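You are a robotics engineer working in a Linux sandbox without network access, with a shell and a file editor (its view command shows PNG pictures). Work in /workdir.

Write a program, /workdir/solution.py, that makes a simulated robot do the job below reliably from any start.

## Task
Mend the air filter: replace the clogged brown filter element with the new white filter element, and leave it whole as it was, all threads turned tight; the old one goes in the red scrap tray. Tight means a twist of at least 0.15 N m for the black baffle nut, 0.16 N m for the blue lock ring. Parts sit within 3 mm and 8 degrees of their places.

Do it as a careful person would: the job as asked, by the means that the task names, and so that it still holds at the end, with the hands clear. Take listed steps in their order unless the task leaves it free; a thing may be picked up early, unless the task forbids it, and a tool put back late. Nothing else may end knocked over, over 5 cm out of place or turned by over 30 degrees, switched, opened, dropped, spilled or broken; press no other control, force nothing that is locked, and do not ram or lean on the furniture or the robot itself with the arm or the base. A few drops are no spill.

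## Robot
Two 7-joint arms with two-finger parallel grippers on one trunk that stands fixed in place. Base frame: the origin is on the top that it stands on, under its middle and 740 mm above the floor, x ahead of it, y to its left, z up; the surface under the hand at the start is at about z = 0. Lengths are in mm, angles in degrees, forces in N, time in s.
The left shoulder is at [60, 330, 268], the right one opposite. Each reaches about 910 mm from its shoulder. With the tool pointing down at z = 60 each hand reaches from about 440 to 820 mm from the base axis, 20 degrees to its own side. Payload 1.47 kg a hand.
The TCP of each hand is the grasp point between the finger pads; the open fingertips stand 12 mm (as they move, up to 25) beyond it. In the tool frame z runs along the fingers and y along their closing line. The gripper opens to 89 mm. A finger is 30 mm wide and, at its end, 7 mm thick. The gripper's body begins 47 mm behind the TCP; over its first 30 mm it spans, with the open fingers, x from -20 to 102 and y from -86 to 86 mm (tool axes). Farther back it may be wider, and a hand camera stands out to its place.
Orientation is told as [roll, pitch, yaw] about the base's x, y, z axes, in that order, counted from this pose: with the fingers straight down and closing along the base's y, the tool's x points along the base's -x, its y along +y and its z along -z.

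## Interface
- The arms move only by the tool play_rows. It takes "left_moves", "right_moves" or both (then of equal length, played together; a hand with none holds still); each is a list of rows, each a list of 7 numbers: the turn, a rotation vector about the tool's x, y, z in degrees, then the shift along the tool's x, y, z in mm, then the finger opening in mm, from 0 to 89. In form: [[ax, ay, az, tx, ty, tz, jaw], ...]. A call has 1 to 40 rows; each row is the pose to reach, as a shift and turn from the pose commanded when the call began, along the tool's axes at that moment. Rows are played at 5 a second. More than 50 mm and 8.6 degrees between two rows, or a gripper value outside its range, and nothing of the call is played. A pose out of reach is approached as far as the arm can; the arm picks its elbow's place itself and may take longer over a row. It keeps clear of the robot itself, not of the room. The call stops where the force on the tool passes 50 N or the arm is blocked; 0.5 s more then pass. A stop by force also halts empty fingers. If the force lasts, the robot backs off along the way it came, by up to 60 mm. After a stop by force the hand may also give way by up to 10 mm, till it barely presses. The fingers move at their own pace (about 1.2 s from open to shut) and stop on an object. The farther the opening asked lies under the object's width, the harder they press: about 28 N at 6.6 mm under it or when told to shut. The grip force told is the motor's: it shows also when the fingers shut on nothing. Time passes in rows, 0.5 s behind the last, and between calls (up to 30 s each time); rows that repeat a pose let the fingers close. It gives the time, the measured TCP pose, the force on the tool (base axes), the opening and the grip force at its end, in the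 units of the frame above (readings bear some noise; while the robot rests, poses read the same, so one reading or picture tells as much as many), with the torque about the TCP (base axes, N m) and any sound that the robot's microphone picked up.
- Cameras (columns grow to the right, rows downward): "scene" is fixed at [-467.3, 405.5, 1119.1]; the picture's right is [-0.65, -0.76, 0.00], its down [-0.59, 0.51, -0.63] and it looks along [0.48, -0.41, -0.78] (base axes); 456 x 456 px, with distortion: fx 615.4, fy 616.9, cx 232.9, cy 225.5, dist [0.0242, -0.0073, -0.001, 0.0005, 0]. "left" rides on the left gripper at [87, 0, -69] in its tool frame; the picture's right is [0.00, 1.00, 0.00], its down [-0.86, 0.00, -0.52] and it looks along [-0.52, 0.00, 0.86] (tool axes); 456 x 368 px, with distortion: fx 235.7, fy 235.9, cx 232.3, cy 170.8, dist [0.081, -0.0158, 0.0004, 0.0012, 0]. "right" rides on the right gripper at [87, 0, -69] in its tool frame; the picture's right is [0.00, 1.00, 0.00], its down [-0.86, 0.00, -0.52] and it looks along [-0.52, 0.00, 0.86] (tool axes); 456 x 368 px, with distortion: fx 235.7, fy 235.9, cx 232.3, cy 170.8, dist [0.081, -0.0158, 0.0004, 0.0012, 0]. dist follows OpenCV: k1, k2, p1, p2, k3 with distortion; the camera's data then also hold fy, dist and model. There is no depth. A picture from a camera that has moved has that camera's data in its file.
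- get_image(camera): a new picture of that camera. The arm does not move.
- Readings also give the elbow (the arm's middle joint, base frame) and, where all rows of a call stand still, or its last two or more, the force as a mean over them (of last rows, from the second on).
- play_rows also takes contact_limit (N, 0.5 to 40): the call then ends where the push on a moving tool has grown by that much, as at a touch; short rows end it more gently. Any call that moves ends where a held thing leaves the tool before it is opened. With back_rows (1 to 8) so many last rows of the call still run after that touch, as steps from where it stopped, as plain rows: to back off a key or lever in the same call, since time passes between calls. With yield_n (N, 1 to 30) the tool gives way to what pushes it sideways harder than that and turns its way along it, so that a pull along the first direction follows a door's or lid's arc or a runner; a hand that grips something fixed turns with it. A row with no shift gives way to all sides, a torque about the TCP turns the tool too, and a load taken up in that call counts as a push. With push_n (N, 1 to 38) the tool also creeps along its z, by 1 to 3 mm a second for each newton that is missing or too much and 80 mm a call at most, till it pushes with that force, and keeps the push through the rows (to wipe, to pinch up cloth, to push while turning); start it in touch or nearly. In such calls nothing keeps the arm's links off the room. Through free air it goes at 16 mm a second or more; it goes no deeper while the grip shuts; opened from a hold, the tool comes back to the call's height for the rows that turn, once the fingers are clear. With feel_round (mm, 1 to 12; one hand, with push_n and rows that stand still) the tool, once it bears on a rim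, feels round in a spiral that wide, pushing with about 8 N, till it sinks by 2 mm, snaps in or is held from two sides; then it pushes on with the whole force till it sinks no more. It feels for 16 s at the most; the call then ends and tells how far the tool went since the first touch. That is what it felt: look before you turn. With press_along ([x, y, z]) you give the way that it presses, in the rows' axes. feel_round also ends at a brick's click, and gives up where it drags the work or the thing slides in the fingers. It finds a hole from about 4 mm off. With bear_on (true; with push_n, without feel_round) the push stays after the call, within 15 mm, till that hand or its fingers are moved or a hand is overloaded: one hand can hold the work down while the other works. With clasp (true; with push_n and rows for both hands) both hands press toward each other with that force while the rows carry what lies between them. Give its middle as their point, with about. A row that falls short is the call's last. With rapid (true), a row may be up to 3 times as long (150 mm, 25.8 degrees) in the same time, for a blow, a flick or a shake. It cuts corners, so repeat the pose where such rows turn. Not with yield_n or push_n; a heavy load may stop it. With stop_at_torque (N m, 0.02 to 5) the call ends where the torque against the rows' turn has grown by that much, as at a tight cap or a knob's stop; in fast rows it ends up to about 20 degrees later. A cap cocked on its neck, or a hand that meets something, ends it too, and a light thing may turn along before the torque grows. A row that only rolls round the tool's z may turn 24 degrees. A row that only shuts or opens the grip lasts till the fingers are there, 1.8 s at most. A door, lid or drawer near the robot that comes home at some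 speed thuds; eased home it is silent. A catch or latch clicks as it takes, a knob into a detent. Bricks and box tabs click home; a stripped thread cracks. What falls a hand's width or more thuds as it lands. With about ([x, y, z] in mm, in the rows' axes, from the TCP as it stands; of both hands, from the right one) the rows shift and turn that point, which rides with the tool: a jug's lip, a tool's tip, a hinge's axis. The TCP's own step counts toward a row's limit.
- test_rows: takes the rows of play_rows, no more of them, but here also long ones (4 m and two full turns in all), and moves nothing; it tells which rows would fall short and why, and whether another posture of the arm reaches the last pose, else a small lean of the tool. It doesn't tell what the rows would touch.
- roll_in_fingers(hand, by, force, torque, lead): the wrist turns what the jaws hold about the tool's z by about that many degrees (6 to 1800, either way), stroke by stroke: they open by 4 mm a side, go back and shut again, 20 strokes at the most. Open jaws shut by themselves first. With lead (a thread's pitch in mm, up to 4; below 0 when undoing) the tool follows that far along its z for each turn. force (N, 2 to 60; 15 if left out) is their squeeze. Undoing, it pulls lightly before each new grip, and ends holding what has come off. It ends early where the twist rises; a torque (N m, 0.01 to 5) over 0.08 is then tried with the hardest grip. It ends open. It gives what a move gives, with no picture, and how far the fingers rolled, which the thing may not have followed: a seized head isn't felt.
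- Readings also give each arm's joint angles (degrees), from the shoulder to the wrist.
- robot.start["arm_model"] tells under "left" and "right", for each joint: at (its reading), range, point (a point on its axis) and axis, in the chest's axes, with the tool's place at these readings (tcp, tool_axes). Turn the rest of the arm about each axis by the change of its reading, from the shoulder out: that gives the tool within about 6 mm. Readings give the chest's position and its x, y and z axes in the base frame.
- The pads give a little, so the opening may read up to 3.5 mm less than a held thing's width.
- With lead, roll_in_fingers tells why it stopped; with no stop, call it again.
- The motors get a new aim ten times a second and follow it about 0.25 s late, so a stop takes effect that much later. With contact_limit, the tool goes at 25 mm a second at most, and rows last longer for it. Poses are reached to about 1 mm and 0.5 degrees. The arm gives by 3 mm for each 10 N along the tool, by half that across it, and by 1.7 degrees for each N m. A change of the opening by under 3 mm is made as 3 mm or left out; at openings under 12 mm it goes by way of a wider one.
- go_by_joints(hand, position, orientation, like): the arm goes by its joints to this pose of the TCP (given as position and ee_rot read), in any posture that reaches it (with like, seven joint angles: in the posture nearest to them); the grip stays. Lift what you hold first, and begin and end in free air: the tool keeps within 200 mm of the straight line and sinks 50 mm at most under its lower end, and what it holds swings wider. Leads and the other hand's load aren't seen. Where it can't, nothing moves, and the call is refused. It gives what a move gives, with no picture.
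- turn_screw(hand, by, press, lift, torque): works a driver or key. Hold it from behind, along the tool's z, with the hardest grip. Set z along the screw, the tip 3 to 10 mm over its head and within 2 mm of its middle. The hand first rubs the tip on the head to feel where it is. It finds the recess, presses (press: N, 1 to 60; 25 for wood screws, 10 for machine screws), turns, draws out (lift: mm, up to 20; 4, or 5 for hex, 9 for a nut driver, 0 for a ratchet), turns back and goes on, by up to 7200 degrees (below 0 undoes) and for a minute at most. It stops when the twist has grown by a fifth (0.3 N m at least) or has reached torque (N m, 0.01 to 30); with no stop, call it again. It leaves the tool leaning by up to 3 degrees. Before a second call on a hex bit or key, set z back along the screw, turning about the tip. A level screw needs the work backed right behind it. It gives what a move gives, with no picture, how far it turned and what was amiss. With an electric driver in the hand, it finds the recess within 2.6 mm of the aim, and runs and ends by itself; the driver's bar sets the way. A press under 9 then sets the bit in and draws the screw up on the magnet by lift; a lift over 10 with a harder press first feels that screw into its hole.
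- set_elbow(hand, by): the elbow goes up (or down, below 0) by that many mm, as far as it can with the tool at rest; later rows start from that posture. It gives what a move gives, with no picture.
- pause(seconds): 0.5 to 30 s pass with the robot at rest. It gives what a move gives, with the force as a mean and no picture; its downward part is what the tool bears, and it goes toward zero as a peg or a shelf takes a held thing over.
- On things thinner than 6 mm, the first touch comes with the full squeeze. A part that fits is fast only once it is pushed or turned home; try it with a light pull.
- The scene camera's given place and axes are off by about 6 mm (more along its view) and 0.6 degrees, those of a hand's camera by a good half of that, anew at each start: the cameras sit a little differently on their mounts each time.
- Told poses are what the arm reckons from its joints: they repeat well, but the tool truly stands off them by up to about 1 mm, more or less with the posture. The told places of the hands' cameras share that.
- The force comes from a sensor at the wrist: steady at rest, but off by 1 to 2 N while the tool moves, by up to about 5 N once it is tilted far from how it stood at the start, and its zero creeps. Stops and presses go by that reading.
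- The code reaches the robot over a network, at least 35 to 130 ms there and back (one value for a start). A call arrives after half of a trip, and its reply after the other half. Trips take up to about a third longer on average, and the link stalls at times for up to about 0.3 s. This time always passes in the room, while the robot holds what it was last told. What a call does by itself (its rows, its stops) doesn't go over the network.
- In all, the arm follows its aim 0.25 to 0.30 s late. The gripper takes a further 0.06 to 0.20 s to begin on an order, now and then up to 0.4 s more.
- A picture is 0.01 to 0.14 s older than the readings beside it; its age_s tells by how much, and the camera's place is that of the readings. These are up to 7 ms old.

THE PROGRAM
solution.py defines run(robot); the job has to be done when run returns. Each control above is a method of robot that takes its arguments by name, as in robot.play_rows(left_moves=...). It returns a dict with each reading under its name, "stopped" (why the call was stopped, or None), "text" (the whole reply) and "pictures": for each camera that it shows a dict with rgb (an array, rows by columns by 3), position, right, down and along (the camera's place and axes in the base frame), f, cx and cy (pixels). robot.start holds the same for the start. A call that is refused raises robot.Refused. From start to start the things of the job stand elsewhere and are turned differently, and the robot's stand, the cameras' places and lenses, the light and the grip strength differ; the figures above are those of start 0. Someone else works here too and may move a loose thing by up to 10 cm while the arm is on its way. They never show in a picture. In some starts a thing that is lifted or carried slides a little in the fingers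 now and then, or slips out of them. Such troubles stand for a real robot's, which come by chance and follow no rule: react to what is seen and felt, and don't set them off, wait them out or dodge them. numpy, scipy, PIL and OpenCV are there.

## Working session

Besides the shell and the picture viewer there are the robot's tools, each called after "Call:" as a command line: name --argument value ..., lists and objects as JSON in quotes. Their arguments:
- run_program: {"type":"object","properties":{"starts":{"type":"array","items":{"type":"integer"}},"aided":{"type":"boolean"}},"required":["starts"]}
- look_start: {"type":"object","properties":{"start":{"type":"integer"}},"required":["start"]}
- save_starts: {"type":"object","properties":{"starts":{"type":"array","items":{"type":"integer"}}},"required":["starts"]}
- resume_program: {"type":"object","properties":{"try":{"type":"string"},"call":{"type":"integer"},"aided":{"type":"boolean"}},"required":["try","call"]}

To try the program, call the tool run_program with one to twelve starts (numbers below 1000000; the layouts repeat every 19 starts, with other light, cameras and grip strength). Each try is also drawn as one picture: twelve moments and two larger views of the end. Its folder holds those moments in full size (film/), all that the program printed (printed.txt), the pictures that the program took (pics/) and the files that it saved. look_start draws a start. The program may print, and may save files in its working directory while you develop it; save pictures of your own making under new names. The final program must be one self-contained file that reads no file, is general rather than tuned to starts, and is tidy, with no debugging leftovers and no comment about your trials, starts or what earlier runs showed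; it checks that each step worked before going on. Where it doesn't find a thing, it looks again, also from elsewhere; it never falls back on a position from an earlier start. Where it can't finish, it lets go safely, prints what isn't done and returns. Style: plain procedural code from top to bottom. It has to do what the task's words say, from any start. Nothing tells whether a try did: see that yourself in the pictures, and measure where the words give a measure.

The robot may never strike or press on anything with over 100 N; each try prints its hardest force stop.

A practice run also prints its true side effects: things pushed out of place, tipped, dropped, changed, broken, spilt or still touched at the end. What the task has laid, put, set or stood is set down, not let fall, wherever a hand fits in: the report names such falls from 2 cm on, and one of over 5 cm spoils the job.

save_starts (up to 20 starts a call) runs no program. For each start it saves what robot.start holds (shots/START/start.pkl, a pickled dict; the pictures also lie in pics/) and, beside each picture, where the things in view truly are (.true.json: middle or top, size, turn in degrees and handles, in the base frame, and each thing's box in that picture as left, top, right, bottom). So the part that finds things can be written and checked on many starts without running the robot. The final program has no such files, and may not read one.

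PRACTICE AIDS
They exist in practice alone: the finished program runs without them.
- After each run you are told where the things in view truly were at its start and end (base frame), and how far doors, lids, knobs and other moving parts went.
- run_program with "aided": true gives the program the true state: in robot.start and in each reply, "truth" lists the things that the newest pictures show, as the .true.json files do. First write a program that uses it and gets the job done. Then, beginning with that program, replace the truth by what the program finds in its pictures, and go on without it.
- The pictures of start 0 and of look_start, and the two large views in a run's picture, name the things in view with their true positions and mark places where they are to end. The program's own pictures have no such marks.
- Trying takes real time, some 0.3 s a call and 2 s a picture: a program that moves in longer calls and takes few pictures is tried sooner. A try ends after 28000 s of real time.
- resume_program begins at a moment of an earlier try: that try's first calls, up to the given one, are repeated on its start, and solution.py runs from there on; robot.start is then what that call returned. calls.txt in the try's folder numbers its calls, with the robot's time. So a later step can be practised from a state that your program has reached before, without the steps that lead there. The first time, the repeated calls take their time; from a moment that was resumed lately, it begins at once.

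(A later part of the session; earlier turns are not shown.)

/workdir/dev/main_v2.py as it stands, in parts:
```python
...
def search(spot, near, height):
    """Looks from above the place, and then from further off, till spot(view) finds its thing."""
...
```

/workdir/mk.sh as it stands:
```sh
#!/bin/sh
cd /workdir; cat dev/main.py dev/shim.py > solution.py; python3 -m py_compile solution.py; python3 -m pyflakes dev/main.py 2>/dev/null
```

```bash
cd /workdir/runs/052_start103; ls; ls pics | wc -l; head -c 1500 calls.txt; echo; sed -n 490,600p calls.txt | cut -c1-260
```

```text
calls.txt
film
film.png
pics
printed.txt
solution.py
152
1 1.6 s play_rows
2 4.2 s go_by_joints
3 5.4 s go_by_joints
4 6.7 s go_by_joints
5 6.8 s get_image
6 8.8 s go_by_joints
7 10.0 s go_by_joints
8 10.1 s get_image
9 11.6 s go_by_joints
10 12.8 s go_by_joints
11 12.9 s get_image
12 15.6 s go_by_joints
13 18.1 s go_by_joints
14 20.5 s go_by_joints
15 22.7 s go_by_joints
16 22.8 s get_image
17 24.2 s go_by_joints
18 25.3 s go_by_joints
19 26.5 s go_by_joints
20 27.6 s go_by_joints
21 28.8 s go_by_joints
22 30.4 s go_by_joints
23 31.5 s go_by_joints
24 32.9 s go_by_joints
25 34.0 s go_by_joints
26 35.2 s go_by_joints
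27 36.2 s play_rows
28 36.3 s get_image
29 37.3 s play_rows
30 39.0 s go_by_joints
31 39.1 s get_image
32 41.7 s go_by_joints
33 41.8 s get_image
34 43.3 s go_by_joints
35 45.0 s go_by_joints
36 45.1 s get_image
37 46.6 s go_by_joints
38 47.9 s go_by_joints
39 48.0 s get_image
40 49.2 s go_by_joints
41 50.6 s play_rows
42 51.5 s play_rows
43 56.1 s play_rows
44 57.6 s play_rows
45 60.4 s play_rows
46 61.4 s play_rows
47 64.3 s play_rows
48 65.7 s play_rows
49 68.5 s play_rows
50 69.7 s play_rows
51 72.6 s play_rows
52 74.0 s play_rows
53 76.8 s play_rows
54 78.0 s play_rows
55 80.9 s play_rows
56 82.2 s play_rows
57 85.1 s play_rows
58 86.1 s play_rows
59 89.0 s play_rows
60 90.3 s play_rows
61 93.2 s play_rows
62 94.4 s play_rows
63 97.2 s play_rows
64 98.6 s play_rows
65 101.5 s play_rows
66 102.7 s play_rows
67 105.5 s play_rows
68 107.0 s play_rows
69 109.8 s play_rows
70 110.8 s play_rows
71 113.7 s play_rows
72 1
490 878.1 s get_image
491 881.2 s play_rows
492 882.7 s play_rows
493 882.8 s get_image
494 884.3 s play_rows
495 886.3 s play_rows
496 887.7 s go_by_joints
497 888.6 s go_by_joints
498 889.9 s go_by_joints
499 891.2 s go_by_joints
500 892.3 s play_rows
501 892.4 s get_image
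502 893.4 s play_rows
503 902.1 s play_rows
504 909.8 s play_rows
505 909.8 s get_image
506 911.3 s play_rows
507 913.3 s play_rows
508 913.4 s get_image
509 914.9 s play_rows
510 916.1 s go_by_joints
511 917.4 s go_by_joints
512 918.8 s go_by_joints
513 919.9 s go_by_joints
514 920.7 s go_by_joints
515 921.9 s go_by_joints
516 925.7 s play_rows
517 925.8 s get_image
518 926.8 s play_rows
519 926.9 s get_image
520 929.4 s play_rows
521 931.0 s play_rows
522 931.1 s get_image
523 932.6 s play_rows
524 934.8 s play_rows
525 936.2 s go_by_joints
526 937.3 s go_by_joints
527 938.4 s go_by_joints
528 938.5 s get_image
529 939.8 s play_rows
530 948.4 s play_rows
531 957.0 s play_rows
532 960.8 s play_rows
533 960.9 s get_image
534 962.4 s play_rows
535 964.0 s play_rows
536 964.1 s get_image
537 965.0 s play_rows
538 966.3 s go_by_joints
539 967.5 s go_by_joints
540 969.0 s go_by_joints
541 970.3 s go_by_joints
542 972.9 s go_by_joints
543 975.6 s go_by_joints
544 976.7 s go_by_joints
545 977.8 s go_by_joints
546 979.0 s go_by_joints
547 980.1 s go_by_joints
548 981.0 s play_rows
549 981.9 s play_rows
550 986.3 s play_rows
551 987.7 s play_rows
552 990.8 s play_rows
553 992.2 s play_rows
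554 995.0 s play_rows
555 997.1 s play_rows
556 998.1 s play_rows
557 999.5 s go_by_joints
558 1000.6 s go_by_joints
559 1001.9 s go_by_joints
560 1003.0 s go_by_joints
561 1004.3 s go_by_joints
562 1005.6 s go_by_joints
563 1007.5 s go_by_joints
564 1008.5 s go_by_joints
565 1009.6 s go_by_joints
566 1011.0 s go_by_joints
567 1012.6 s play_rows
568 1013.4 s play_rows
569 1017.9 s play_rows
570 1019.5 s play_rows
571 1022.3 s play_rows
572 1023.6 s play_rows
573 1026.5 s play_rows
574 1028.0 s play_rows
575 1029.8 s play_rows
576 1031.1 s play_rows
577 1033.1 s play_rows
578 1033.9 s play_rows
579 1035.1 s go_by_joints
580 1036.4 s go_by_joints
581 1037.7 s go_by_joints
582 1038.7 s go_by_joints
583 1043.7 s go_by_joints
584 1044.8 s go_by_joints
585 1045.9 s go_by_joints
586 1047.1 s go_by_joints
587 1048.2 s go_by_joints
588 1049.4 s go_by_joints
589 1050.8 s play_rows
590 1051.7 s play_rows
591 1054.1 s play_rows
592 1055.6 s play_rows
593 1055.7 s get_image
594 1060.0 s play_rows
595 1061.0 s play_rows
596 1061.9 s go_by_joints
597 1062.0 s get_image
598 1063.3 s play_rows
599 1071.9 s play_rows
600 1080.5 s play_rows
```

View /workdir/runs/052_start103/film.png

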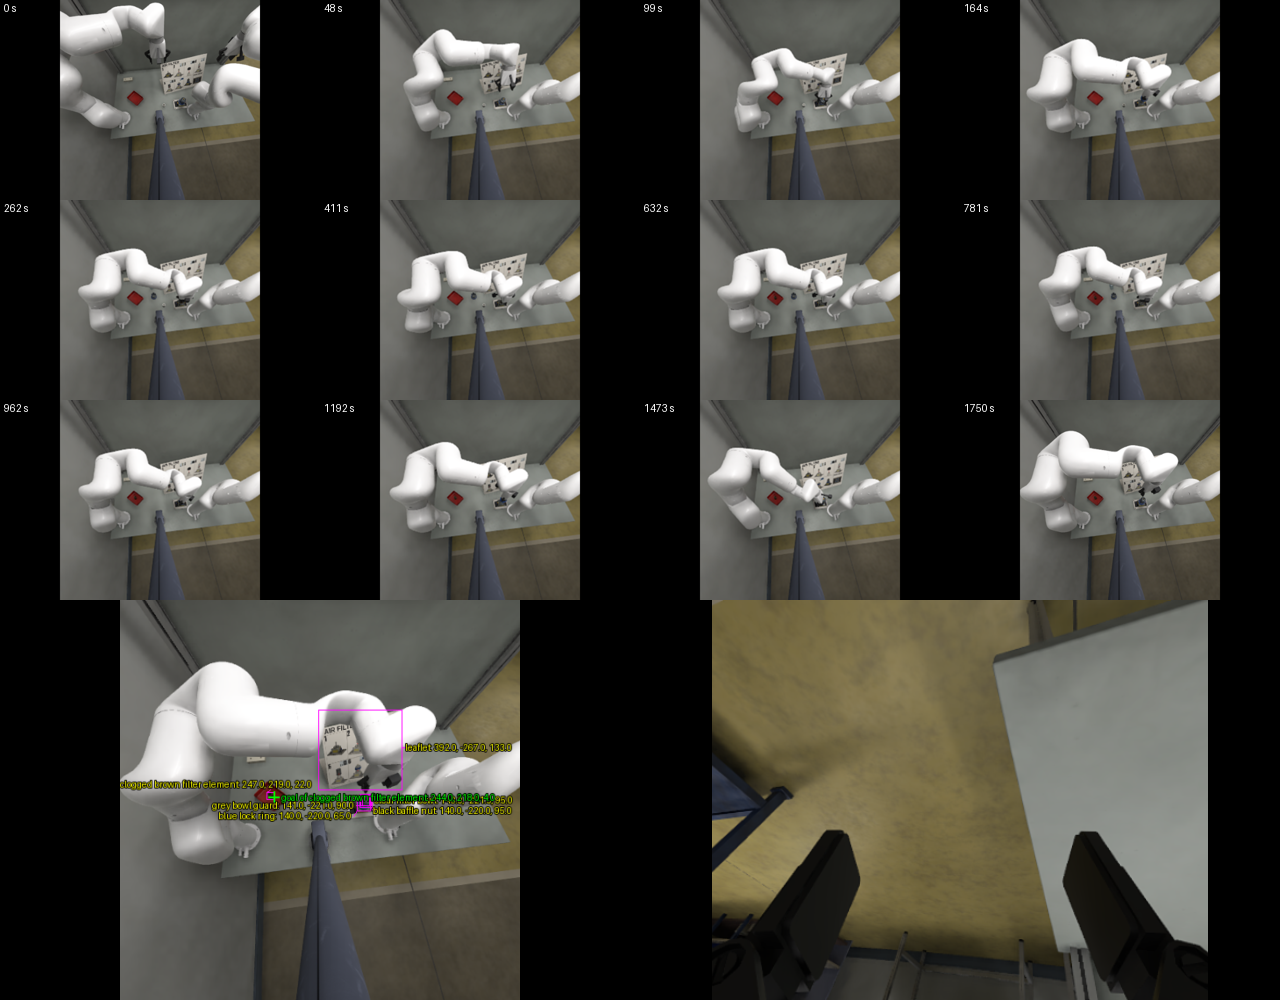

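```bash
cd /workdir; ./mk.sh; wc -l solution.py; cat dev/g.sh; grep -n "run_down" -A22 runs/051_start65/log.txt | tail -24 | cut -c1-220
```

```text
1392 solution.py
#!/bin/sh
# usage: g.sh run from to : key lines of a log
awk -v a=$2 -v b=$3 'NR>=a&&NR<=b{print NR": "$0}' runs/$1/log.txt | grep -E '^[0-9]+: *(< (locate|choose_grip|free_spot|see_again|best_rest)|! (travel|pick_up|locate|lower_onto|hover_over)|SLIP|#.*stopped)' | sed 's/  */ /g' | cut -c1-${4:-200}
--
780:  > run_down lock ring
781-    > travel [ 142.65 -212.97  183.     70.     30.  ]
782-      #547 play 1 t 981.1 [139.5, -219.5, 179.9] [0.3, -0.2, -135.0] F [0.0, 0.6, -0.2] T [-0.08, 0.0, -0.01] w 67.7 0.1 E [92.8, 191.0, 529.0] 
783-      #548 go_b 0 t 982.3 [165.0, -139.9, 179.8] [0.1, -0.4, -135.1] F [-0.4, 0.2, -0.1] T [-0.03, -0.05, 0.01] w 67.7 0.1 E [84.9, 256.2, 555.1] 
784-      #549 go_b 0 t 983.4 [190.2, -59.5, 180.3] [0.1, 0.1, -135.1] F [0.0, -0.1, -0.3] T [0.01, 0.0, -0.01] w 67.7 0.0 E [44.0, 312.0, 565.0] 
785-      #550 go_b 0 t 984.9 [215.3, 20.2, 180.1] [0.1, 0.0, -134.9] F [-0.1, 0.2, -0.4] T [-0.02, -0.01, -0.01] w 67.7 0.1 E [-50.8, 328.1, 544.0] 
786-      #551 go_b 0 t 986.0 [239.8, 100.1, 179.8] [-0.1, -0.1, -135.0] F [-0.2, 0.1, -0.2] T [-0.02, -0.02, -0.02] w 67.7 0.0 E [-98.1, 339.1, 520.2] 
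787-      #552 go_b 0 t 988.6 [239.8, 100.2, 181.2] [-0.1, 14.9, 147.6] F [-0.1, 0.2, 0.0] T [-0.03, 0.0, -0.03] w 67.7 0.1 E [-188.8, 328.9, 431.0] 
788-      #553 go_b 0 t 991.2 [240.0, 100.1, 182.8] [0.2, 30.1, 70.3] F [0.1, 0.0, -0.3] T [-0.01, 0.02, -0.04] w 67.7 0.0 E [-109.0, 331.9, 513.1] 
789-      #554 go_b 0 t 992.3 [215.3, 21.1, 183.3] [0.1, 29.8, 69.8] F [-0.3, 0.1, 0.0] T [0.0, -0.03, -0.02] w 67.7 0.1 E [-91.9, 332.1, 524.1] 
790-      #555 go_b 0 t 993.4 [190.7, -56.8, 182.9] [0.0, 29.9, 69.8] F [0.1, 0.2, -0.2] T [-0.03, 0.0, -0.03] w 67.7 0.1 E [-36.9, 330.1, 549.1] 
791-      #556 go_b 0 t 994.7 [166.9, -135.0, 182.5] [0.1, 29.9, 69.9] F [0.0, 0.2, -0.3] T [-0.04, 0.01, -0.03] w 67.7 0.1 E [40.0, 306.0, 564.1] 
792-      #557 go_b 0 t 995.9 [142.3, -213.7, 183.1] [0.2, 29.8, 69.9] F [0.0, 0.1, -0.4] T [-0.04, 0.0, -0.04] w 67.7 0.1 E [89.9, 256.0, 554.9] 
793-    #558 play 1 t 996.7 [142.4, -213.2, 183.0] [0.1, 29.9, 69.9] F [-0.1, 0.1, -0.5] T [-0.04, 0.01, -0.03] w 67.7 0.0 E [89.0, 255.9, 555.1] 
794-    #559 play 1 t 997.5 [142.7, -213.1, 177.7] [0.1, 29.9, 69.9] F [0.1, 0.0, -0.6] T [-0.03, 0.01, -0.04] w 67.7 0.0 E [91.2, 254.0, 554.0] 
795-    #560 play 19 t 1001.9 [142.5, -212.8, 84.8] [0.1, 29.9, 69.9] F [0.1, 0.2, 0.1] T [0.0, 0.0, -0.03] w 67.7 0.0 E [134.0, 204.1, 526.9] 
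796-    #561 play 1 t 1003.3 [142.3, -212.5, 84.7] [0.2, 29.9, 69.9] F [-0.6, 0.6, 0.3] T [0.03, 0.02, -0.05] w 58.1 28.1 E [133.8, 203.9, 527.9] 
797-    #562 play 11 t 1006.1 [147.7, -221.6, 84.5] [0.2, 30.0, -9.8] F [-1.6, 0.2, 2.8] T [-0.01, -0.04, 0.05] w 58.1 27.7 E [209.0, 148.8, 451.9] 
798-    #563 play 1 t 1007.4 [147.7, -221.5, 83.2] [0.2, 30.0, -9.8] F [-0.3, -0.1, -0.2] T [0.04, -0.06, 0.0] w 69.1 0.1 E [209.1, 149.0, 450.9] 
799-    #564 play 11 t 1010.2 [142.9, -212.6, 84.2] [-0.1, 30.3, 70.3] F [0.2, -0.3, -0.2] T [0.03, 0.02, -0.05] w 69.1 0.2 E [138.0, 205.1, 527.0] 
800-    #565 play 1 t 1011.5 [142.4, -212.9, 84.0] [0.1, 30.0, 69.8] F [-0.8, 0.1, -0.5] T [-0.02, 0.03, -0.04] w 57.6 27.5 E [138.1, 204.0, 527.0] 
801-    #566 play 11 t 1014.4 [146.9, -221.2, 83.8] [0.2, 30.1, -10.0] F [-2.7, -1.3, 2.2] T [0.01, 0.0, 0.02] w 57.6 28.1 E [212.0, 149.9, 450.0] 
802-    #567 play 1 t 1015.6 [148.1, -220.9, 82.4] [0.2, 30.1, -10.0] F [-0.1, 0.1, -0.6] T [0.02, 0.0, 0.02] w 68.9 0.0 E [212.0, 149.9, 450.0] 
```

Call:
run_program --starts '[103]' --aided true

```text
start 103: the program ran to its end; ended at 1644 s after 939 calls; force stops 0; side effects: none; picture: runs/053_start103/film.png
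truly, at the start (base frame, mm): new white filter element middle [137.0, -54.0, 18.0], turned -65.0 degrees; clear filter bowl middle [140.0, -220.0, 95.0], turned -90.0 degrees; grey bowl guard middle [140.0, -220.0, 90.0], turned -90.0 degrees; black baffle nut middle [140.0, -220.0, 95.0], turned -90.0 degrees; blue lock ring middle [140.0, -220.0, 61.0], turned -90.0 degrees; scrap top [244.0, 218.0, 4.0], turned -134.0 degrees; leaflet middle [392.0, -267.0, 133.0], turned -79.0 degrees; red scrap tray middle [244.0, 218.0, 18.0], turned -134.0 degrees
truly, at the end (base frame, mm): new white filter element middle [140.0, -221.0, 70.0], turned -21.0 degrees; clear filter bowl middle [140.0, -221.0, 95.0], turned -89.0 degrees; grey bowl guard middle [140.0, -220.0, 90.0], turned -83.0 degrees; black baffle nut middle [140.0, -220.0, 95.0], turned 15.0 degrees; blue lock ring middle [140.0, -220.0, 65.0], turned 6.0 degrees; clogged brown filter element middle [246.0, 218.0, 22.0], turned -90.0 degrees; scrap top [244.0, 218.0, 4.0], turned -134.0 degrees; leaflet middle [392.0, -267.0, 133.0], turned -79.0 degrees
The baffle nut is tight at 0.30 N m.
Trouble: the lock ring jams before it is home.
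Trouble: the lock ring jams before it is home.
Trouble: the lock ring jams before it is home.
Trouble: the bowl guard slipped out of the fingers.
Trouble: the bowl guard did not come off.
Trouble: the lock ring jams before it is home.
Trouble: the lock ring jams before it is home.
Not done: fit the bowl guard and screw the lock ring on tight.
```

```bash
cd /workdir; grep -n "calibrate\|run_down\|^! \|seen_height" runs/053_start103/log.txt | cut -c1-220; grep -n "> unscrew lock ring" -A45 runs/053_start103/log.txt | head -48 | sed 's/  */ /g' | cut -c1-200; echo; grep -n "> run_down lock ring" -A50 runs/053_start103/log.txt | head -52 | sed 's/  */ /g'| cut -c1-300
```

```text
33:> calibrate
70:< calibrate  None axis [ 139.96 -220.39    0.  ] mount [-2.29 -0.51 -0.78 -0.12  0.12  0.27] TRUTH [[140.0, -220.0, 61.0], 0, [53.0, 69.0]]
475:  > seen_height new element
477:  < seen_height new element 53.67 TRUTH [[140.0, -221.0, 70.0], 0, [52.0, 88.0]]
537:    > seen_height baffle nut
539:    < seen_height baffle nut 93.99 TRUTH [[140.0, -220.0, 101.0], 0, [94.0, 108.0]]
541:  > run_down baffle nut
735:  > seen_height filter bowl
737:  < seen_height filter bowl 52.86 TRUTH [[139.0, -220.0, 95.0], 0, [52.0, 138.0]]
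789:    > seen_height bowl guard
791:    < seen_height bowl guard 61.50 TRUTH [[140.0, -221.0, 90.0], 0, [61.0, 119.0]]
793:  > run_down lock ring
813:! screw_on the lock ring jams before it is home
883:    > seen_height bowl guard
885:    < seen_height bowl guard 61.70 TRUTH [[140.0, -221.0, 90.0], 0, [61.0, 119.0]]
887:  > run_down lock ring
907:! screw_on the lock ring jams before it is home
978:    > seen_height bowl guard
980:    < seen_height bowl guard 60.02 TRUTH [[141.0, -221.0, 90.0], 0, [61.0, 119.0]]
982:  > run_down lock ring
1002:! screw_on the lock ring jams before it is home
1060:! screw_on the bowl guard slipped out of the fingers
1126:! screw_on the bowl guard did not come off
1200:    > seen_height bowl guard
1202:    < seen_height bowl guard 60.95 TRUTH [[140.0, -221.0, 90.0], 0, [61.0, 119.0]]
1204:  > run_down lock ring
1224:! screw_on the lock ring jams before it is home
1295:    > seen_height bowl guard
1297:    < seen_height bowl guard 60.15 TRUTH [[140.0, -220.0, 90.0], 0, [61.0, 119.0]]
1299:  > run_down lock ring
1319:! screw_on the lock ring jams before it is home
71:> unscrew lock ring
72- > travel [ 147.44 -221.71 183. -10. 30. ]
73- #42 go_b 0 t 56.0 [147.9, -221.4, 182.9] [-0.1, 30.0, -10.1] F [-0.9, 2.7, 0.3] T [-0.34, -0.11, 0.21] w 88.8 0.0 E [127.0, 147.8, 493.9] 
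74- #43 play 1 t 57.2 [147.9, -221.4, 183.1] [-0.1, 30.0, -10.1] F [-1.0, 2.7, 0.4] T [-0.34, -0.13, 0.22] w 68.8 0.0 E [127.0, 147.8, 493.9] 
75- #44 play 1 t 58.0 [147.5, -221.8, 177.8] [-0.1, 30.0, -10.1] F [-0.8, 2.7, 0.5] T [-0.35, -0.11, 0.21] w 68.8 0.0 E [128.2, 147.0, 492.8] 
76- #45 play 20 t 62.7 [147.6, -221.1, 80.7] [-0.1, 30.1, -10.1] F [-1.0, 2.7, 0.4] T [-0.31, -0.13, 0.22] w 68.8 0.0 E [138.0, 123.9, 468.0] 
77- #46 play 1 t 63.9 [147.5, -221.5, 80.9] [-0.2, 30.0, -10.1] F [-1.0, 0.9, 0.5] T [-0.35, -0.13, 0.21] w 57.3 26.2 E [138.0, 123.9, 468.0] 
78- #47 play 11 t 66.8 [142.3, -213.0, 81.0] [-0.2, 30.2, 69.8] F [-3.0, -4.6, -0.8] T [0.08, -0.24, 0.11] w 57.3 26.3 E [84.8, 191.0, 529.9] 
79- #48 play 1 t 68.4 [142.3, -213.0, 80.9] [-0.2, 30.2, 69.8] F [-1.9, -1.0, -0.7] T [0.06, -0.23, 0.11] w 68.5 0.1 E [84.8, 191.0, 529.9] 
80- #49 play 11 t 71.2 [147.4, -220.9, 81.2] [0.2, 29.9, -9.9] F [-0.7, 3.0, 0.2] T [-0.37, -0.08, 0.24] w 68.5 0.1 E [142.1, 125.0, 468.1] 
81- #50 play 1 t 72.6 [148.3, -221.6, 81.2] [0.2, 29.9, -9.9] F [0.8, 0.7, 0.2] T [-0.35, -0.09, 0.2] w 57.9 26.3 E [142.0, 124.9, 467.2] 
82- #51 play 11 t 76.2 [142.8, -212.1, 81.4] [0.2, 30.1, 70.3] F [-2.4, 1.5, 0.5] T [0.08, -0.21, 0.1] w 57.9 25.9 E [88.0, 192.1, 530.1] 
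83- #52 play 1 t 77.5 [142.6, -214.0, 81.3] [0.2, 30.1, 70.3] F [-1.8, -0.9, -0.6] T [0.06, -0.21, 0.1] w 68.0 0.0 E [88.0, 191.1, 529.9] 
84- #53 play 11 t 80.3 [148.1, -221.6, 80.6] [0.2, 30.0, -9.8] F [-0.9, 2.7, 0.4] T [-0.34, -0.12, 0.23] w 68.0 0.1 E [141.0, 124.0, 467.9] 
85- #54 play 1 t 81.7 [147.2, -221.6, 80.8] [0.3, 30.0, -9.7] F [0.1, 3.5, 0.2] T [-0.31, -0.12, 0.22] w 57.3 25.6 E [141.1, 123.8, 467.0] 
86- #55 play 11 t 85.3 [142.5, -212.7, 81.1] [0.2, 30.1, 70.2] F [-2.1, 1.9, -0.6] T [0.19, -0.13, 0.11] w 57.3 25.8 E [86.0, 191.0, 529.8] 
87- #56 play 1 t 87.3 [142.5, -213.6, 82.0] [0.2, 30.2, 70.2] F [-2.1, -0.9, -0.6] T [0.05, -0.26, 0.12] w 68.5 0.1 E [86.0, 191.0, 529.8] 
88- #57 play 11 t 90.2 [147.6, -221.4, 81.5] [-0.2, 30.1, -10.0] F [-0.7, 2.7, 0.1] T [-0.34, -0.07, 0.22] w 68.5 0.1 E [143.1, 125.9, 468.0] 
89- #58 play 1 t 91.5 [147.5, -221.3, 81.6] [-0.1, 30.1, -9.9] F [-0.8, 4.0, 0.9] T [-0.3, -0.12, 0.21] w 57.9 26.1 E [143.1, 125.9, 468.0] 
90- #59 play 11 t 94.4 [142.3, -212.7, 82.2] [0.0, 30.1, 70.1] F [-3.1, -0.9, -0.6] T [0.08, -0.21, 0.07] w 57.9 26.0 E [84.1, 190.9, 530.0] 
91- #60 play 1 t 95.4 [142.4, -212.7, 82.2] [0.0, 30.1, 70.1] F [-2.1, -1.1, -0.7] T [0.08, -0.26, 0.12] w 68.0 0.0 E [85.0, 191.0, 530.1] 
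92- #61 play 11 t 98.3 [147.5, -221.7, 83.0] [0.1, 30.0, -10.0] F [-0.9, 2.2, 0.0] T [-0.28, -0.09, 0.19] w 68.0 0.2 E [142.1, 125.0, 467.8] 
93- #62 play 1 t 99.5 [147.2, -221.4, 82.7] [0.2, 30.0, -10.0] F [-1.0, 2.4, 0.3] T [-0.32, -0.13, 0.18] w 57.6 25.5 E [142.1, 125.0, 467.8] 
94- #63 play 11 t 102.3 [142.2, -213.1, 83.3] [0.1, 30.2, 70.1] F [-3.3, -1.3, -0.4] T [0.05, -0.22, 0.09] w 57.6 25.7 E [87.1, 192.0, 531.0] 
95- #64 play 1 t 103.6 [142.2, -213.1, 83.3] [0.1, 30.2, 70.1] F [-2.0, -1.0, -0.5] T [0.06, -0.24, 0.11] w 68.8 0.0 E [87.1, 192.0, 531.0] 
96- #65 play 11 t 106.4 [146.9, -221.9, 82.9] [-0.3, 29.9, -10.1] F [-0.8, 2.3, 0.3] T [-0.3, -0.1, 0.19] w 68.8 0.0 E [140.2, 126.0, 469.1] 
97- #66 play 1 t 107.8 [147.2, -221.5, 82.3] [-0.2, 29.9, -10.0] F [-0.8, 2.4, 0.2] T [-0.29, -0.1, 0.19] w 57.6 25.5 E [140.2, 126.0, 469.1] 
98- #67 play 11 t 110.6 [142.2, -212.9, 82.7] [-0.1, 30.1, 70.0] F [-3.3, -0.7, -0.5] T [0.06, -0.18, 0.11] w 57.6 26.0 E [85.0, 192.2, 530.2] 
99- #68 play 1 t 111.9 [142.2, -212.9, 82.6] [-0.1, 30.1, 70.0] F [-2.0, -1.0, -0.7] T [0.06, -0.24, 0.1] w 68.8 0.1 E [85.0, 192.2, 530.2] 
100- #69 play 11 t 114.8 [147.6, -221.3, 82.5] [0.0, 30.0, -10.2] F [-0.8, 2.5, 0.2] T [-0.31, -0.09, 0.21] w 68.8 0.1 E [143.1, 126.0, 468.0] 
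101- #70 play 1 t 116.2 [147.5, -221.6, 82.9] [0.0, 30.0, -10.2] F [-0.7, 2.5, 0.7] T [-0.29, -0.08, 0.19] w 57.6 26.1 E [143.1, 126.0, 468.0] 
102- #71 play 11 t 119.1 [142.3, -212.9, 83.4] [0.0, 30.1, 70.0] F [-3.3, -0.8, -0.7] T [0.07, -0.22, 0.09] w 57.6 25.8 E [87.8, 192.9, 531.0] 
103- #72 play 1 t 120.1 [142.4, -212.9, 83.4] [0.0, 30.1, 70.0] F [-1.8, -1.0, -0.7] T [0.05, -0.23, 0.1] w 68.8 0.1 E [87.8, 192.9, 531.0] 
104- #73 play 11 t 123.0 [147.2, -220.8, 83.1] [0.2, 30.0, -10.0] F [-0.8, 2.7, 0.0] T [-0.34, -0.07, 0.22] w 68.8 0.1 E [141.0, 124.8, 468.1] 
105- #74 play 1 t 125.1 [147.2, -221.5, 83.1] [0.5, 30.1, -9.9] F [-0.4, 3.5, 0.1] T [-0.07, -0.14, 0.2] w 57.3 25.9 E [141.0, 124.0, 467.1] 
106- #75 play 11 t 128.7 [142.5, -213.2, 83.6] [0.2, 29.9, 70.0] F [-1.7, -0.2, -2.2] T [0.09, -0.24, 0.13] w 57.3 26.3 E [85.3, 191.9, 531.0] 
107- #76 play 1 t 130.8 [142.2, -213.5, 84.3] [0.2, 29.9, 70.0] F [-2.0, -1.0, -0.5] T [0.06, -0.25, 0.11] w 68.8 0.1 E [85.1, 192.9, 530.9] 
108- #77 play 11 t 133.6 [147.0, -221.4, 84.3] [0.1, 29.9, -10.1] F [-0.6, 2.5, 0.2] T [-0.32, -0.07, 0.21] w 68.8 0.1 E [142.0, 126.0, 469.1] 
109- #78 play 1 t 135.0 [146.9, -221.4, 84.3] [0.1, 29.9, -10.1] F [-0.7, 2.8, 0.7] T [-0.3, -0.11, 0.2] w 57.9 25.9 E [142.0, 126.0, 469.1] 
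110- #79 play 11 t 137.8 [142.6, -213.2, 84.8] [0.2, 30.1, 70.3] F [-2.6, -1.1, -0.7] T [0.07, -0.22, 0.11] w 57.9 26.3 E [87.0, 193.0, 531.0] 
111- #80 play 1 t 139.1 [142.6, -213.2, 84.8] [0.2, 30.1, 70.2] F [-1.9, -1.2, -0.5] T [0.1, -0.23, 0.11] w 68.0 0.0 E [87.0, 193.0, 531.0] 
112- #81 play 11 t 141.9 [147.2, -221.3, 84.5] [-0.2, 29.9, -9.9] F [-0.9, 2.6, 0.1] T [-0.33, -0.1, 0.22] w 68.0 0.0 E [144.0, 128.1, 470.1] 
113- #82 play 1 t 143.3 [147.2, -221.3, 84.5] [-0.2, 29.9, -9.8] F [-0.8, 2.7, 0.1] T [-0.34, -0.1, 0.23] w 56.8 25.8 E [144.0, 128.1, 470.1] 
114- #83 play 6 t 145.1 [146.2, -216.4, 84.5] [0.2, 30.3, 35.2] F [-2.3, 1.2, -0.6] T [-0.09, -0.18, 0.13] w 56.8 26.0 E [114.9, 176.1, 517.0] 
115- #84 play 1 t 146.4 [146.2, -216.5, 84.5] [0.2, 30.3, 35.2] F [-1.7, 0.6, -0.4] T [-0.1, -0.17, 0.13] w 68.5 0.0 E [114.9, 176.1, 517.0] 
116- #85 play 7 t 148.4 [146.5, -216.2, 182.7] [0.2, 30.2, 35.2] F [-1.7, 0.6, -0.6] T [-0.12, -0.16, 0.13] w 68.5 0.1 E [100.8, 219.0, 541.0] 
--
119: > unscrew lock ring

793: > run_down lock ring
794- > travel [ 142.56 -213.25 183. 70. 30. ]
795- #557 play 1 t 986.6 [139.9, -220.4, 179.9] [-0.1, 0.0, -135.0] F [0.0, 0.1, 0.1] T [-0.02, 0.01, -0.02] w 67.5 0.0 E [93.1, 189.1, 528.1] 
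796- #558 go_b 0 t 987.9 [164.6, -140.2, 179.9] [0.1, 0.0, -135.1] F [-0.1, 0.1, 0.4] T [-0.01, -0.03, -0.02] w 67.5 0.1 E [85.0, 255.0, 554.9] 
797- #559 go_b 0 t 989.0 [189.7, -60.5, 180.0] [-0.2, -0.1, -135.0] F [-0.2, -0.2, 0.1] T [0.03, -0.03, -0.01] w 67.5 0.2 E [45.1, 311.0, 565.0] 
798- #560 go_b 0 t 990.4 [215.2, 20.0, 179.7] [-0.1, -0.2, -135.0] F [0.0, 0.1, -0.3] T [-0.03, 0.0, -0.02] w 67.5 0.1 E [-49.9, 327.1, 545.0] 
799- #561 go_b 0 t 991.5 [240.0, 100.7, 180.0] [0.1, 0.2, -135.0] F [0.0, 0.3, -0.1] T [-0.02, 0.01, -0.01] w 67.5 0.1 E [-100.1, 339.0, 519.1] 
800- #562 go_b 0 t 994.0 [240.3, 100.2, 182.0] [-0.1, 15.1, 147.4] F [-0.2, -1.3, -0.3] T [0.16, -0.05, 0.03] w 67.5 0.0 E [-189.0, 328.9, 431.0] 
801- #563 go_b 0 t 996.8 [239.9, 100.3, 183.2] [-0.2, 30.1, 69.8] F [-2.0, -1.2, -0.7] T [0.08, -0.25, 0.1] w 67.5 0.0 E [-109.0, 332.9, 512.9] 
802- #564 go_b 0 t 997.9 [215.1, 21.6, 182.7] [0.2, 29.7, 70.0] F [-2.2, -0.9, -0.8] T [0.05, -0.26, 0.11] w 67.5 0.0 E [-91.8, 332.9, 523.9] 
803- #565 go_b 0 t 999.0 [190.8, -56.2, 183.1] [0.2, 29.7, 70.0] F [-2.1, -0.9, -0.6] T [0.04, -0.24, 0.12] w 67.5 0.0 E [-37.0, 330.0, 549.0] 
804- #566 go_b 0 t 1000.1 [167.3, -135.4, 182.7] [0.2, 29.8, 70.1] F [-2.0, -0.9, -0.6] T [0.05, -0.23, 0.1] w 67.5 0.1 E [40.1, 305.0, 563.9] 
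805- #567 go_b 0 t 1001.3 [142.8, -213.7, 183.4] [0.2, 29.7, 70.1] F [-1.9, -0.6, -0.4] T [0.03, -0.25, 0.09] w 67.5 0.1 E [90.1, 256.1, 555.0] 
806- #568 play 1 t 1002.1 [142.8, -213.3, 183.4] [0.1, 29.9, 70.1] F [-2.0, -0.8, -0.6] T [0.05, -0.26, 0.1] w 67.5 0.1 E [88.6, 255.9, 555.1] 
807- #569 play 1 t 1003.0 [142.6, -213.5, 178.2] [0.1, 29.9, 70.1] F [-2.0, -0.7, -0.6] T [0.02, -0.25, 0.11] w 67.5 0.0 E [90.8, 253.8, 554.1] 
808- #570 play 19 t 1007.4 [142.3, -213.2, 84.8] [0.2, 29.8, 70.1] F [-1.9, -1.0, -0.6] T [0.05, -0.23, 0.08] w 67.5 0.2 E [135.0, 204.0, 527.0] 
809- #571 play 1 t 1008.9 [142.2, -213.1, 84.9] [0.2, 29.8, 70.1] F [-2.1, -0.5, -0.2] T [0.05, -0.19, 0.07] w 57.9 25.9 E [135.0, 204.0, 527.0] 
810- #572 play 11 t 1012.2 [147.4, -220.7, 84.5] [0.2, 30.0, -3.9] F [-1.5, 1.1, 1.2] T [-0.32, -0.14, 0.17] w 57.9 26.4 E [208.9, 158.2, 460.0] stopped in row 11 (left hand): the torque grew by the amount asked; the commanded pose is now the measured one
811- #573 play 1 t 1013.6 [147.4, -220.6, 84.5] [0.2, 30.0, -3.3] F [-1.3, 2.4, 0.1] T [-0.31, -0.15, 0.19] w 68.0 0.0 E [209.1, 159.1, 460.8] 
812- #574 play 10 t 1016.2 [142.5, -212.8, 84.8] [0.1, 30.3, 70.2] F [-2.2, -1.0, -0.7] T [0.06, -0.26, 0.1] w 68.0 0.1 E [139.0, 205.1, 526.9] 
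813-! screw_on the lock ring jams before it is home
814-> back_off
815- #575 play 6 t 1018.1 [142.9, -213.4, 143.7] [0.0, 29.9, 70.2] F [-2.0, -0.9, -0.6] T [0.05, -0.25, 0.09] w 68.0 0.0 E [108.1, 237.0, 547.0] 
816-> screw_on bowl guard
817- > insert bowl guard
818- > take bowl guard
819- > unscrew lock ring
820- > travel [ 147.44 -221.71 183. -10. 30. ]
821- #576 play 2 t 1019.1 [142.9, -213.2, 179.7] [0.0, 29.9, 70.2] F [-2.1, -0.8, -1.0] T [0.02, -0.25, 0.11] w 68.0 0.2 E [92.0, 255.1, 554.3] 
822- #577 go_b 0 t 1020.3 [166.8, -134.4, 179.7] [0.0, 30.0, 70.2] F [-2.2, -0.8, -0.7] T [0.04, -0.26, 0.12] w 68.0 0.1 E [38.8, 305.0, 563.9] 
823- #578 go_b 0 t 1021.5 [191.6, -56.4, 179.4] [0.2, 30.2, 70.1] F [-1.9, -0.8, -0.9] T [0.03, -0.23, 0.09] w 68.0 0.2 E [-34.8, 328.9, 549.8] 
824- #579 go_b 0 t 1022.6 [215.4, 22.3, 179.6] [0.0, 30.2, 70.0] F [-1.9, -1.1, -0.9] T [0.06, -0.24, 0.09] w 68.0 0.1 E [-91.1, 334.0, 524.9] 
825- #580 go_b 0 t 1023.7 [240.4, 100.6, 179.7] [0.0, 30.2, 70.0] F [-2.0, -0.8, -0.6] T [0.03, -0.24, 0.1] w 68.0 0.0 E [-106.0, 335.1, 515.0] 
826- #581 go_b 0 t 1025.0 [240.1, 100.5, 181.7] [-0.1, 30.1, 30.0] F [-2.2, 1.1, -0.2] T [-0.16, -0.25, 0.15] w 68.0 0.1 E [-10.8, 328.2, 557.1] 
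827- #582 go_b 0 t 1026.3 [240.0, 100.1, 183.0] [0.0, 30.1, -10.1] F [-1.2, 2.7, 0.2] T [-0.35, -0.14, 0.2] w 68.0 0.1 E [56.0, 324.0, 565.9] 
828- #583 go_b 0 t 1027.3 [217.0, 19.1, 182.7] [0.3, 30.1, -9.9] F [-0.9, 2.8, 0.1] T [-0.35, -0.09, 0.22] w 68.0 0.0 E [84.0, 296.1, 563.1] 
829- #584 go_b 0 t 1028.4 [193.6, -60.8, 183.3] [0.3, 30.1, -9.9] F [-1.0, 2.6, 0.2] T [-0.34, -0.1, 0.18] w 68.0 0.0 E [109.1, 256.9, 552.0] 
830- #585 go_b 0 t 1029.5 [170.5, -141.2, 182.6] [0.3, 30.1, -9.9] F [-1.0, 2.7, 0.0] T [-0.34, -0.1, 0.21] w 68.0 0.0 E [127.1, 206.0, 529.9] 
831- #586 go_b 0 t 1030.7 [146.6, -221.8, 182.9] [0.3, 30.0, -9.9] F [-1.0, 2.7, 0.2] T [-0.35, -0.14, 0.21] w 68.0 0.0 E [126.9, 147.1, 493.1] 
832- #587 play 1 t 1031.5 [147.0, -221.9, 183.1] [0.1, 30.0, -9.9] F [-0.9, 2.8, 0.3] T [-0.36, -0.13, 0.21] w 68.0 0.0 E [128.0, 147.0, 493.0] 
833- #588 play 1 t 1032.3 [147.4, -222.1, 177.8] [0.1, 30.1, -9.9] F [-0.9, 2.8, 0.3] T [-0.36, -0.11, 0.2] w 68.0 0.0 E [127.9, 146.1, 492.1] 
834- #589 play 19 t 1036.8 [147.3, -221.5, 84.1] [0.1, 30.1, -9.9] F [-1.0, 2.6, 0.2] T [-0.33, -0.12, 0.2] w 68.0 0.1 E [138.0, 124.0, 468.0] 
835- #590 play 1 t 1038.4 [147.3, -221.2, 84.2] [0.2, 30.1, -9.9] F [-0.7, 3.7, 0.8] T [-0.31, -0.1, 0.21] w 57.6 25.6 E [138.0, 123.9, 469.0] 
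836- #591 play 11 t 1041.3 [142.6, -213.1, 84.7] [-0.2, 30.1, 69.8] F [-2.8, -0.7, -0.4] T [0.07, -0.21, 0.09] w 57.6 26.3 E [79.9, 192.1, 531.1] 
837- #592 play 1 t 1042.5 [142.6, -213.1, 84.6] [-0.2, 30.1, 69.8] F [-2.0, -1.0, -0.4] T [0.07, -0.24, 0.09] w 68.8 0.1 E [79.9, 192.1, 531.1] 
838- #593 play 11 t 1045.3 [148.3, -221.3, 84.7] [0.3, 30.0, -9.7] F [-0.8, 2.5, 0.1] T [-0.31, -0.08, 0.18] w 68.8 0.1 E [135.9, 124.1, 469.0] 
839- #594 play 1 t 1046.7 [147.2, -221.6, 85.0] [-0.3, 29.9, -10.0] F [-0.5, 2.5, 0.3] T [-0.33, -0.12, 0.2] w 57.9 25.3 E [135.8, 125.2, 470.1] 
840- #595 play 6 t 1048.5 [147.1, -216.5, 84.8] [0.1, 30.1, 28.9] F [-1.8, 1.3, -0.2] T [-0.14, -0.18, 0.12] w 57.9 26.3 E [116.1, 168.9, 512.3] 
841- #596 play 1 t 1049.8 [147.2, -216.5, 84.8] [0.1, 30.1, 28.9] F [-1.6, 1.0, -0.4] T [-0.15, -0.16, 0.13] w 68.0 0.1 E [116.1, 168.9, 512.3] 
842- #597 play 7 t 1051.8 [146.9, -216.5, 183.5] [0.0, 30.1, 28.9] F [-1.6, 1.1, -0.1] T [-0.16, -0.17, 0.12] w 68.0 0.2 E [101.0, 209.0, 537.1] 
843- > pick_up bowl guard
--
```

```bash
cd /workdir; cat > dev/t25.py <<'E'
import re,glob,sys,numpy as np
pat=re.compile(r'#(\d+) (\w+) (\d+) t ([\d.]+) (\[.*?\]) (\[.*?\]) F (\[.*?\]) T (\[.*?\]) w ([\d.]+) ([\d.]+)')
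seen=set()
for d in sorted(glob.glob('runs/0[45]*_start*/log.txt')):
    L=open(d).read().split('\n')
    def rows(a,b):
        out=[]
        for l in L[a:b]:
            m=pat.search(l)
            if m: out.append((int(m[3]),eval(m[6]),np.array(eval(m[7])),np.array(eval(m[8])),float(m[10]),'stopped' in l,m[2]))
        return out
    i=next((k for k,l in enumerate(L) if '> unscrew lock ring' in l),None)
    if i is None: continue
    R=rows(i,i+30)
    lo=[r for r in R if r[4]<1 and abs(r[1][2]+10)<2 and abs(r[1][1]-30)<2]; hi=[r for r in R if r[4]<1 and abs(r[1][2]-70)<2 and abs(r[1][1]-30)<2]
    if not lo or not hi: continue
    dT=np.mean([r[3] for r in lo],0)-np.mean([r[3] for r in hi],0)
    s=''
    for name in ('baffle nut','lock ring'):
        j=next((k for k,l in enumerate(L) if '> run_down '+name in l),None)
        if j is None: continue
        R=rows(j,j+170)
        k=next((k for k,r in enumerate(R) if r[5]),None)
        if k is not None: s+=' | %s stop rows %d yaw %.0f twist %.2f'%(name[:4],R[k][0],R[k][1][2],R[k][3][2]-R[k+1][3][2])
    print(d[5:18],'drift',dT.round(2),'%.2f'%np.linalg.norm(dT),s)
E
python3 dev/t25.py | sort -k1,1 | awk '{print}' | cut -c1-150
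```

```text
040_start1/lo drift [-0.05 -0.1   0.03] 0.12  | baff stop rows 31 yaw -158 twist -0.13
040_start2/lo drift [-0.01 -0.07 -0.04] 0.08  | baff stop rows 31 yaw -151 twist -0.14 | lock stop rows 27 yaw 64 twist -0.24
040_start3/lo drift [ 0.03 -0.02 -0.01] 0.03  | baff stop rows 31 yaw -150 twist -0.14 | lock stop rows 27 yaw 67 twist -0.19
040_start4/lo drift [-0.08 -0.03  0.01] 0.09 
040_start5/lo drift [-0.04 -0.09  0.04] 0.10 
040_start6/lo drift [-0.   -0.04  0.03] 0.05  | baff stop rows 31 yaw -163 twist -0.18 | lock stop rows 27 yaw 60 twist -0.13
041_start10/l drift [-0.04 -0.01 -0.  ] 0.04  | baff stop rows 31 yaw -165 twist -0.23 | lock stop rows 27 yaw -3 twist -0.12
041_start11/l drift [ 0.03 -0.01  0.02] 0.04  | baff stop rows 31 yaw -151 twist -0.18
041_start12/l drift [-0.02 -0.01  0.05] 0.06 
041_start4/lo drift [-0.1  -0.01  0.02] 0.10  | baff stop rows 31 yaw -155 twist -0.11 | lock stop rows 27 yaw -4 twist -0.17
041_start5/lo drift [-0.04 -0.1   0.04] 0.12 
041_start7/lo drift [-0.   -0.02 -0.  ] 0.02 
041_start8/lo drift [-0.02 -0.05 -0.  ] 0.05 
041_start9/lo drift [ 0.05  0.23 -0.08] 0.24  | baff stop rows 31 yaw -166 twist -0.21 | lock stop rows 27 yaw -9 twist -0.13
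043_start50/l drift [ 0.03 -0.05  0.02] 0.06  | baff stop rows 31 yaw -164 twist -0.22 | lock stop rows 27 yaw -6 twist -0.27
043_start51/l drift [ 0.02  0.03 -0.04] 0.05  | baff stop rows 31 yaw -151 twist -0.14 | lock stop rows 27 yaw 66 twist -0.22
043_start52/l drift [ 0.01 -0.09  0.05] 0.10  | baff stop rows 31 yaw -152 twist -0.17 | lock stop rows 27 yaw -4 twist -0.27
043_start53/l drift [-0.03 -0.02  0.02] 0.04  | baff stop rows 31 yaw -165 twist -0.17 | lock stop rows 27 yaw -5 twist -0.20
043_start54/l drift [-0.07  0.01 -0.02] 0.08  | baff stop rows 31 yaw -145 twist -0.21 | lock stop rows 27 yaw -9 twist -0.12
043_start55/l drift [-0.04  0.    0.01] 0.05  | baff stop rows 31 yaw -150 twist -0.20 | lock stop rows 27 yaw -8 twist 0.07
043_start56/l drift [-0.03 -0.16  0.08] 0.19  | baff stop rows 31 yaw -152 twist -0.19 | lock stop rows 27 yaw 68 twist -0.22
043_start57/l drift [-0.07 -0.02 -0.03] 0.08  | baff stop rows 31 yaw -157 twist -0.23 | lock stop rows 27 yaw -5 twist -0.21
043_start58/l drift [-0.    0.08 -0.05] 0.10  | baff stop rows 31 yaw -167 twist -0.26 | lock stop rows 27 yaw 68 twist -0.29
043_start59/l drift [ 0.03 -0.01  0.  ] 0.03  | baff stop rows 31 yaw -156 twist -0.17 | lock stop rows 27 yaw 67 twist -0.30
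043_start60/l drift [-0.02 -0.01  0.04] 0.04  | baff stop rows 31 yaw -158 twist -0.22 | lock stop rows 27 yaw -5 twist -0.23
043_start61/l drift [ 0.15  0.06 -0.03] 0.17  | baff stop rows 31 yaw -159 twist -0.17 | lock stop rows 27 yaw 66 twist -0.24
044_start11/l drift [ 0.01 -0.03  0.02] 0.04  | baff stop rows 31 yaw -161 twist -0.18 | lock stop rows 27 yaw 63 twist -0.17
044_start12/l drift [-0.04 -0.01  0.06] 0.08  | baff stop rows 31 yaw -157 twist -0.22 | lock stop rows 27 yaw -9 twist 0.02
044_start13/l drift [-0.06  0.01  0.  ] 0.06  | baff stop rows 31 yaw -154 twist -0.15 | lock stop rows 27 yaw -1 twist -0.20
044_start14/l drift [ 0.08 -0.04 -0.04] 0.10  | baff stop rows 31 yaw -165 twist -0.19 | lock stop rows 27 yaw 66 twist -0.28
044_start15/l drift [ 0.05 -0.02 -0.04] 0.07 
044_start5/lo drift [ 0.   -0.09  0.03] 0.10  | baff stop rows 31 yaw -155 twist -0.12 | lock stop rows 27 yaw -9 twist -0.20
044_start7/lo drift [ 0.03 -0.04 -0.01] 0.05 
044_start8/lo drift [ 0.   -0.08 -0.  ] 0.08 
045_start62/l drift [ 0.04 -0.03  0.03] 0.06  | baff stop rows 31 yaw -154 twist -0.17 | lock stop rows 27 yaw -3 twist -0.19
045_start63/l drift [-0.01 -0.06  0.01] 0.06  | baff stop rows 31 yaw -168 twist -0.23 | lock stop rows 27 yaw 66 twist -0.25
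045_start64/l drift [0.02 0.01 0.01] 0.03  | baff stop rows 31 yaw 172 twist -0.19 | lock stop rows 27 yaw 56 twist -0.08
045_start65/l drift [ 0.01 -0.06  0.07] 0.09  | baff stop rows 31 yaw -157 twist -0.11 | lock stop rows 27 yaw -5 twist -0.12
045_start66/l drift [-0.13  0.08  0.02] 0.16  | baff stop rows 31 yaw -153 twist -0.21 | lock stop rows 27 yaw 0 twist -0.15
045_start67/l drift [-0.01 -0.05 -0.  ] 0.05  | baff stop rows 31 yaw -158 twist -0.15 | lock stop rows 27 yaw -9 twist 0.05
045_start68/l drift [-0.04  0.04  0.05] 0.08  | baff stop rows 31 yaw -165 twist -0.24 | lock stop rows 27 yaw -4 twist -0.16
045_start69/l drift [ 0.06  0.03 -0.1 ] 0.12  | baff stop rows 31 yaw -165 twist -0.24 | lock stop rows 27 yaw -9 twist 0.01
045_start70/l drift [ 0.02  0.05 -0.04] 0.06  | baff stop rows 31 yaw -158 twist -0.20 | lock stop rows 27 yaw -9 twist -0.08
045_start71/l drift [ 0.01 -0.01 -0.06] 0.06  | baff stop rows 31 yaw -163 twist -0.18 | lock stop rows 27 yaw 68 twist -0.25
045_start72/l drift [0.01 0.04 0.04] 0.06  | baff stop rows 31 yaw -163 twist -0.23 | lock stop rows 27 yaw 68 twist -0.27
045_start73/l drift [-0.03  0.01  0.02] 0.04  | baff stop rows 31 yaw -125 twist -0.10 | lock stop rows 27 yaw -8 twist -0.16
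050_start74/l drift [-0.08 -0.04  0.03] 0.09  | baff stop rows 31 yaw -162 twist -0.21 | lock stop rows 27 yaw -4 twist -0.12
050_start75/l drift [-0.06  0.01  0.01] 0.07  | baff stop rows 31 yaw -158 twist -0.19 | lock stop rows 27 yaw 69 twist -0.23
050_start76/l drift [ 0.06 -0.02 -0.05] 0.08  | baff stop rows 31 yaw -157 twist -0.18 | lock stop rows 27 yaw 66 twist -0.24
050_start77/l drift [ 0.    0.1  -0.03] 0.10  | baff stop rows 31 yaw -162 twist -0.25 | lock stop rows 27 yaw 66 twist -0.28
050_start78/l drift [-0.06 -0.05  0.05] 0.09  | baff stop rows 31 yaw -152 twist -0.21 | lock stop rows 27 yaw -1 twist -0.19
050_start79/l drift [ 0.08  0.08 -0.06] 0.13  | baff stop rows 31 yaw -166 twist -0.19 | lock stop rows 27 yaw 64 twist -0.14
050_start80/l drift [-0.04  0.   -0.03] 0.05  | baff stop rows 31 yaw -150 twist -0.09 | lock stop rows 27 yaw -5 twist -0.13
050_start81/l drift [ 0.   -0.02  0.  ] 0.02  | baff stop rows 31 yaw -166 twist -0.25 | lock stop rows 27 yaw -10 twist 0.06
050_start82/l drift [-0.01 -0.04  0.01] 0.04  | baff stop rows 31 yaw -166 twist -0.26 | lock stop rows 27 yaw -4 twist -0.22
050_start83/l drift [ 0.17  0.03 -0.01] 0.17  | baff stop rows 31 yaw -155 twist -0.22 | lock stop rows 27 yaw 65 twist -0.23
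050_start84/l drift [-0.07  0.02  0.08] 0.10  | baff stop rows 31 yaw -161 twist -0.13 | lock stop rows 27 yaw -6 twist -0.24
050_start85/l drift [0.06 0.08 0.  ] 0.10  | baff stop rows 31 yaw -148 twist -0.13 | lock stop rows 27 yaw -8 twist 0.05
051_start58/l drift [ 0.    0.08 -0.04] 0.09  | baff stop rows 31 yaw -161 twist -0.19 | lock stop rows 27 yaw 67 twist -0.24
051_start59/l drift [ 0.04 -0.02  0.  ] 0.05  | baff stop rows 31 yaw -164 twist -0.25 | lock stop rows 27 yaw 69 twist -0.27
051_start65/l drift [ 0.02 -0.07  0.07] 0.10  | baff stop rows 31 yaw -157 twist -0.20 | lock stop rows 27 yaw -4 twist -0.15
051_start77/l drift [ 0.01  0.09 -0.02] 0.10  | baff stop rows 31 yaw -160 twist -0.24 | lock stop rows 27 yaw 66 twist -0.25
051_start78/l drift [-0.08 -0.03  0.05] 0.10  | baff stop rows 31 yaw -148 twist -0.04 | lock stop rows 27 yaw -2 twist -0.18
051_start81/l drift [-0.02 -0.02 -0.  ] 0.03  | baff stop rows 31 yaw -156 twist -0.16 | lock stop rows 27 yaw -8 twist 0.05
051_start86/l drift [-0.01 -0.05  0.05] 0.07  | baff stop rows 31 yaw -153 twist -0.24 | lock stop rows 27 yaw -9 twist 0.12
051_start87/l drift [ 0.06 -0.04 -0.02] 0.08  | baff stop rows 31 yaw -163 twist -0.19 | lock stop rows 27 yaw 65 twist -0.19
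051_start88/l drift [ 0.03 -0.05  0.02] 0.06  | baff stop rows 31 yaw -156 twist -0.22 | lock stop rows 27 yaw 58 twist -0.11
051_start89/l drift [0.03 0.01 0.02] 0.04  | baff stop rows 31 yaw -163 twist -0.15 | lock stop rows 27 yaw 63 twist -0.25
051_start90/l drift [-0.2  -0.01  0.09] 0.22  | baff stop rows 31 yaw -164 twist -0.19 | lock stop rows 27 yaw 1 twist -0.19
051_start91/l drift [-0.    0.02 -0.01] 0.03  | baff stop rows 31 yaw -152 twist -0.19 | lock stop rows 27 yaw 68 twist -0.19
053_start103/ drift [-0.39  0.14  0.1 ] 0.43  | baff stop rows 31 yaw -163 twist -0.20 | lock stop rows 11 yaw -4 twist -0.02
```

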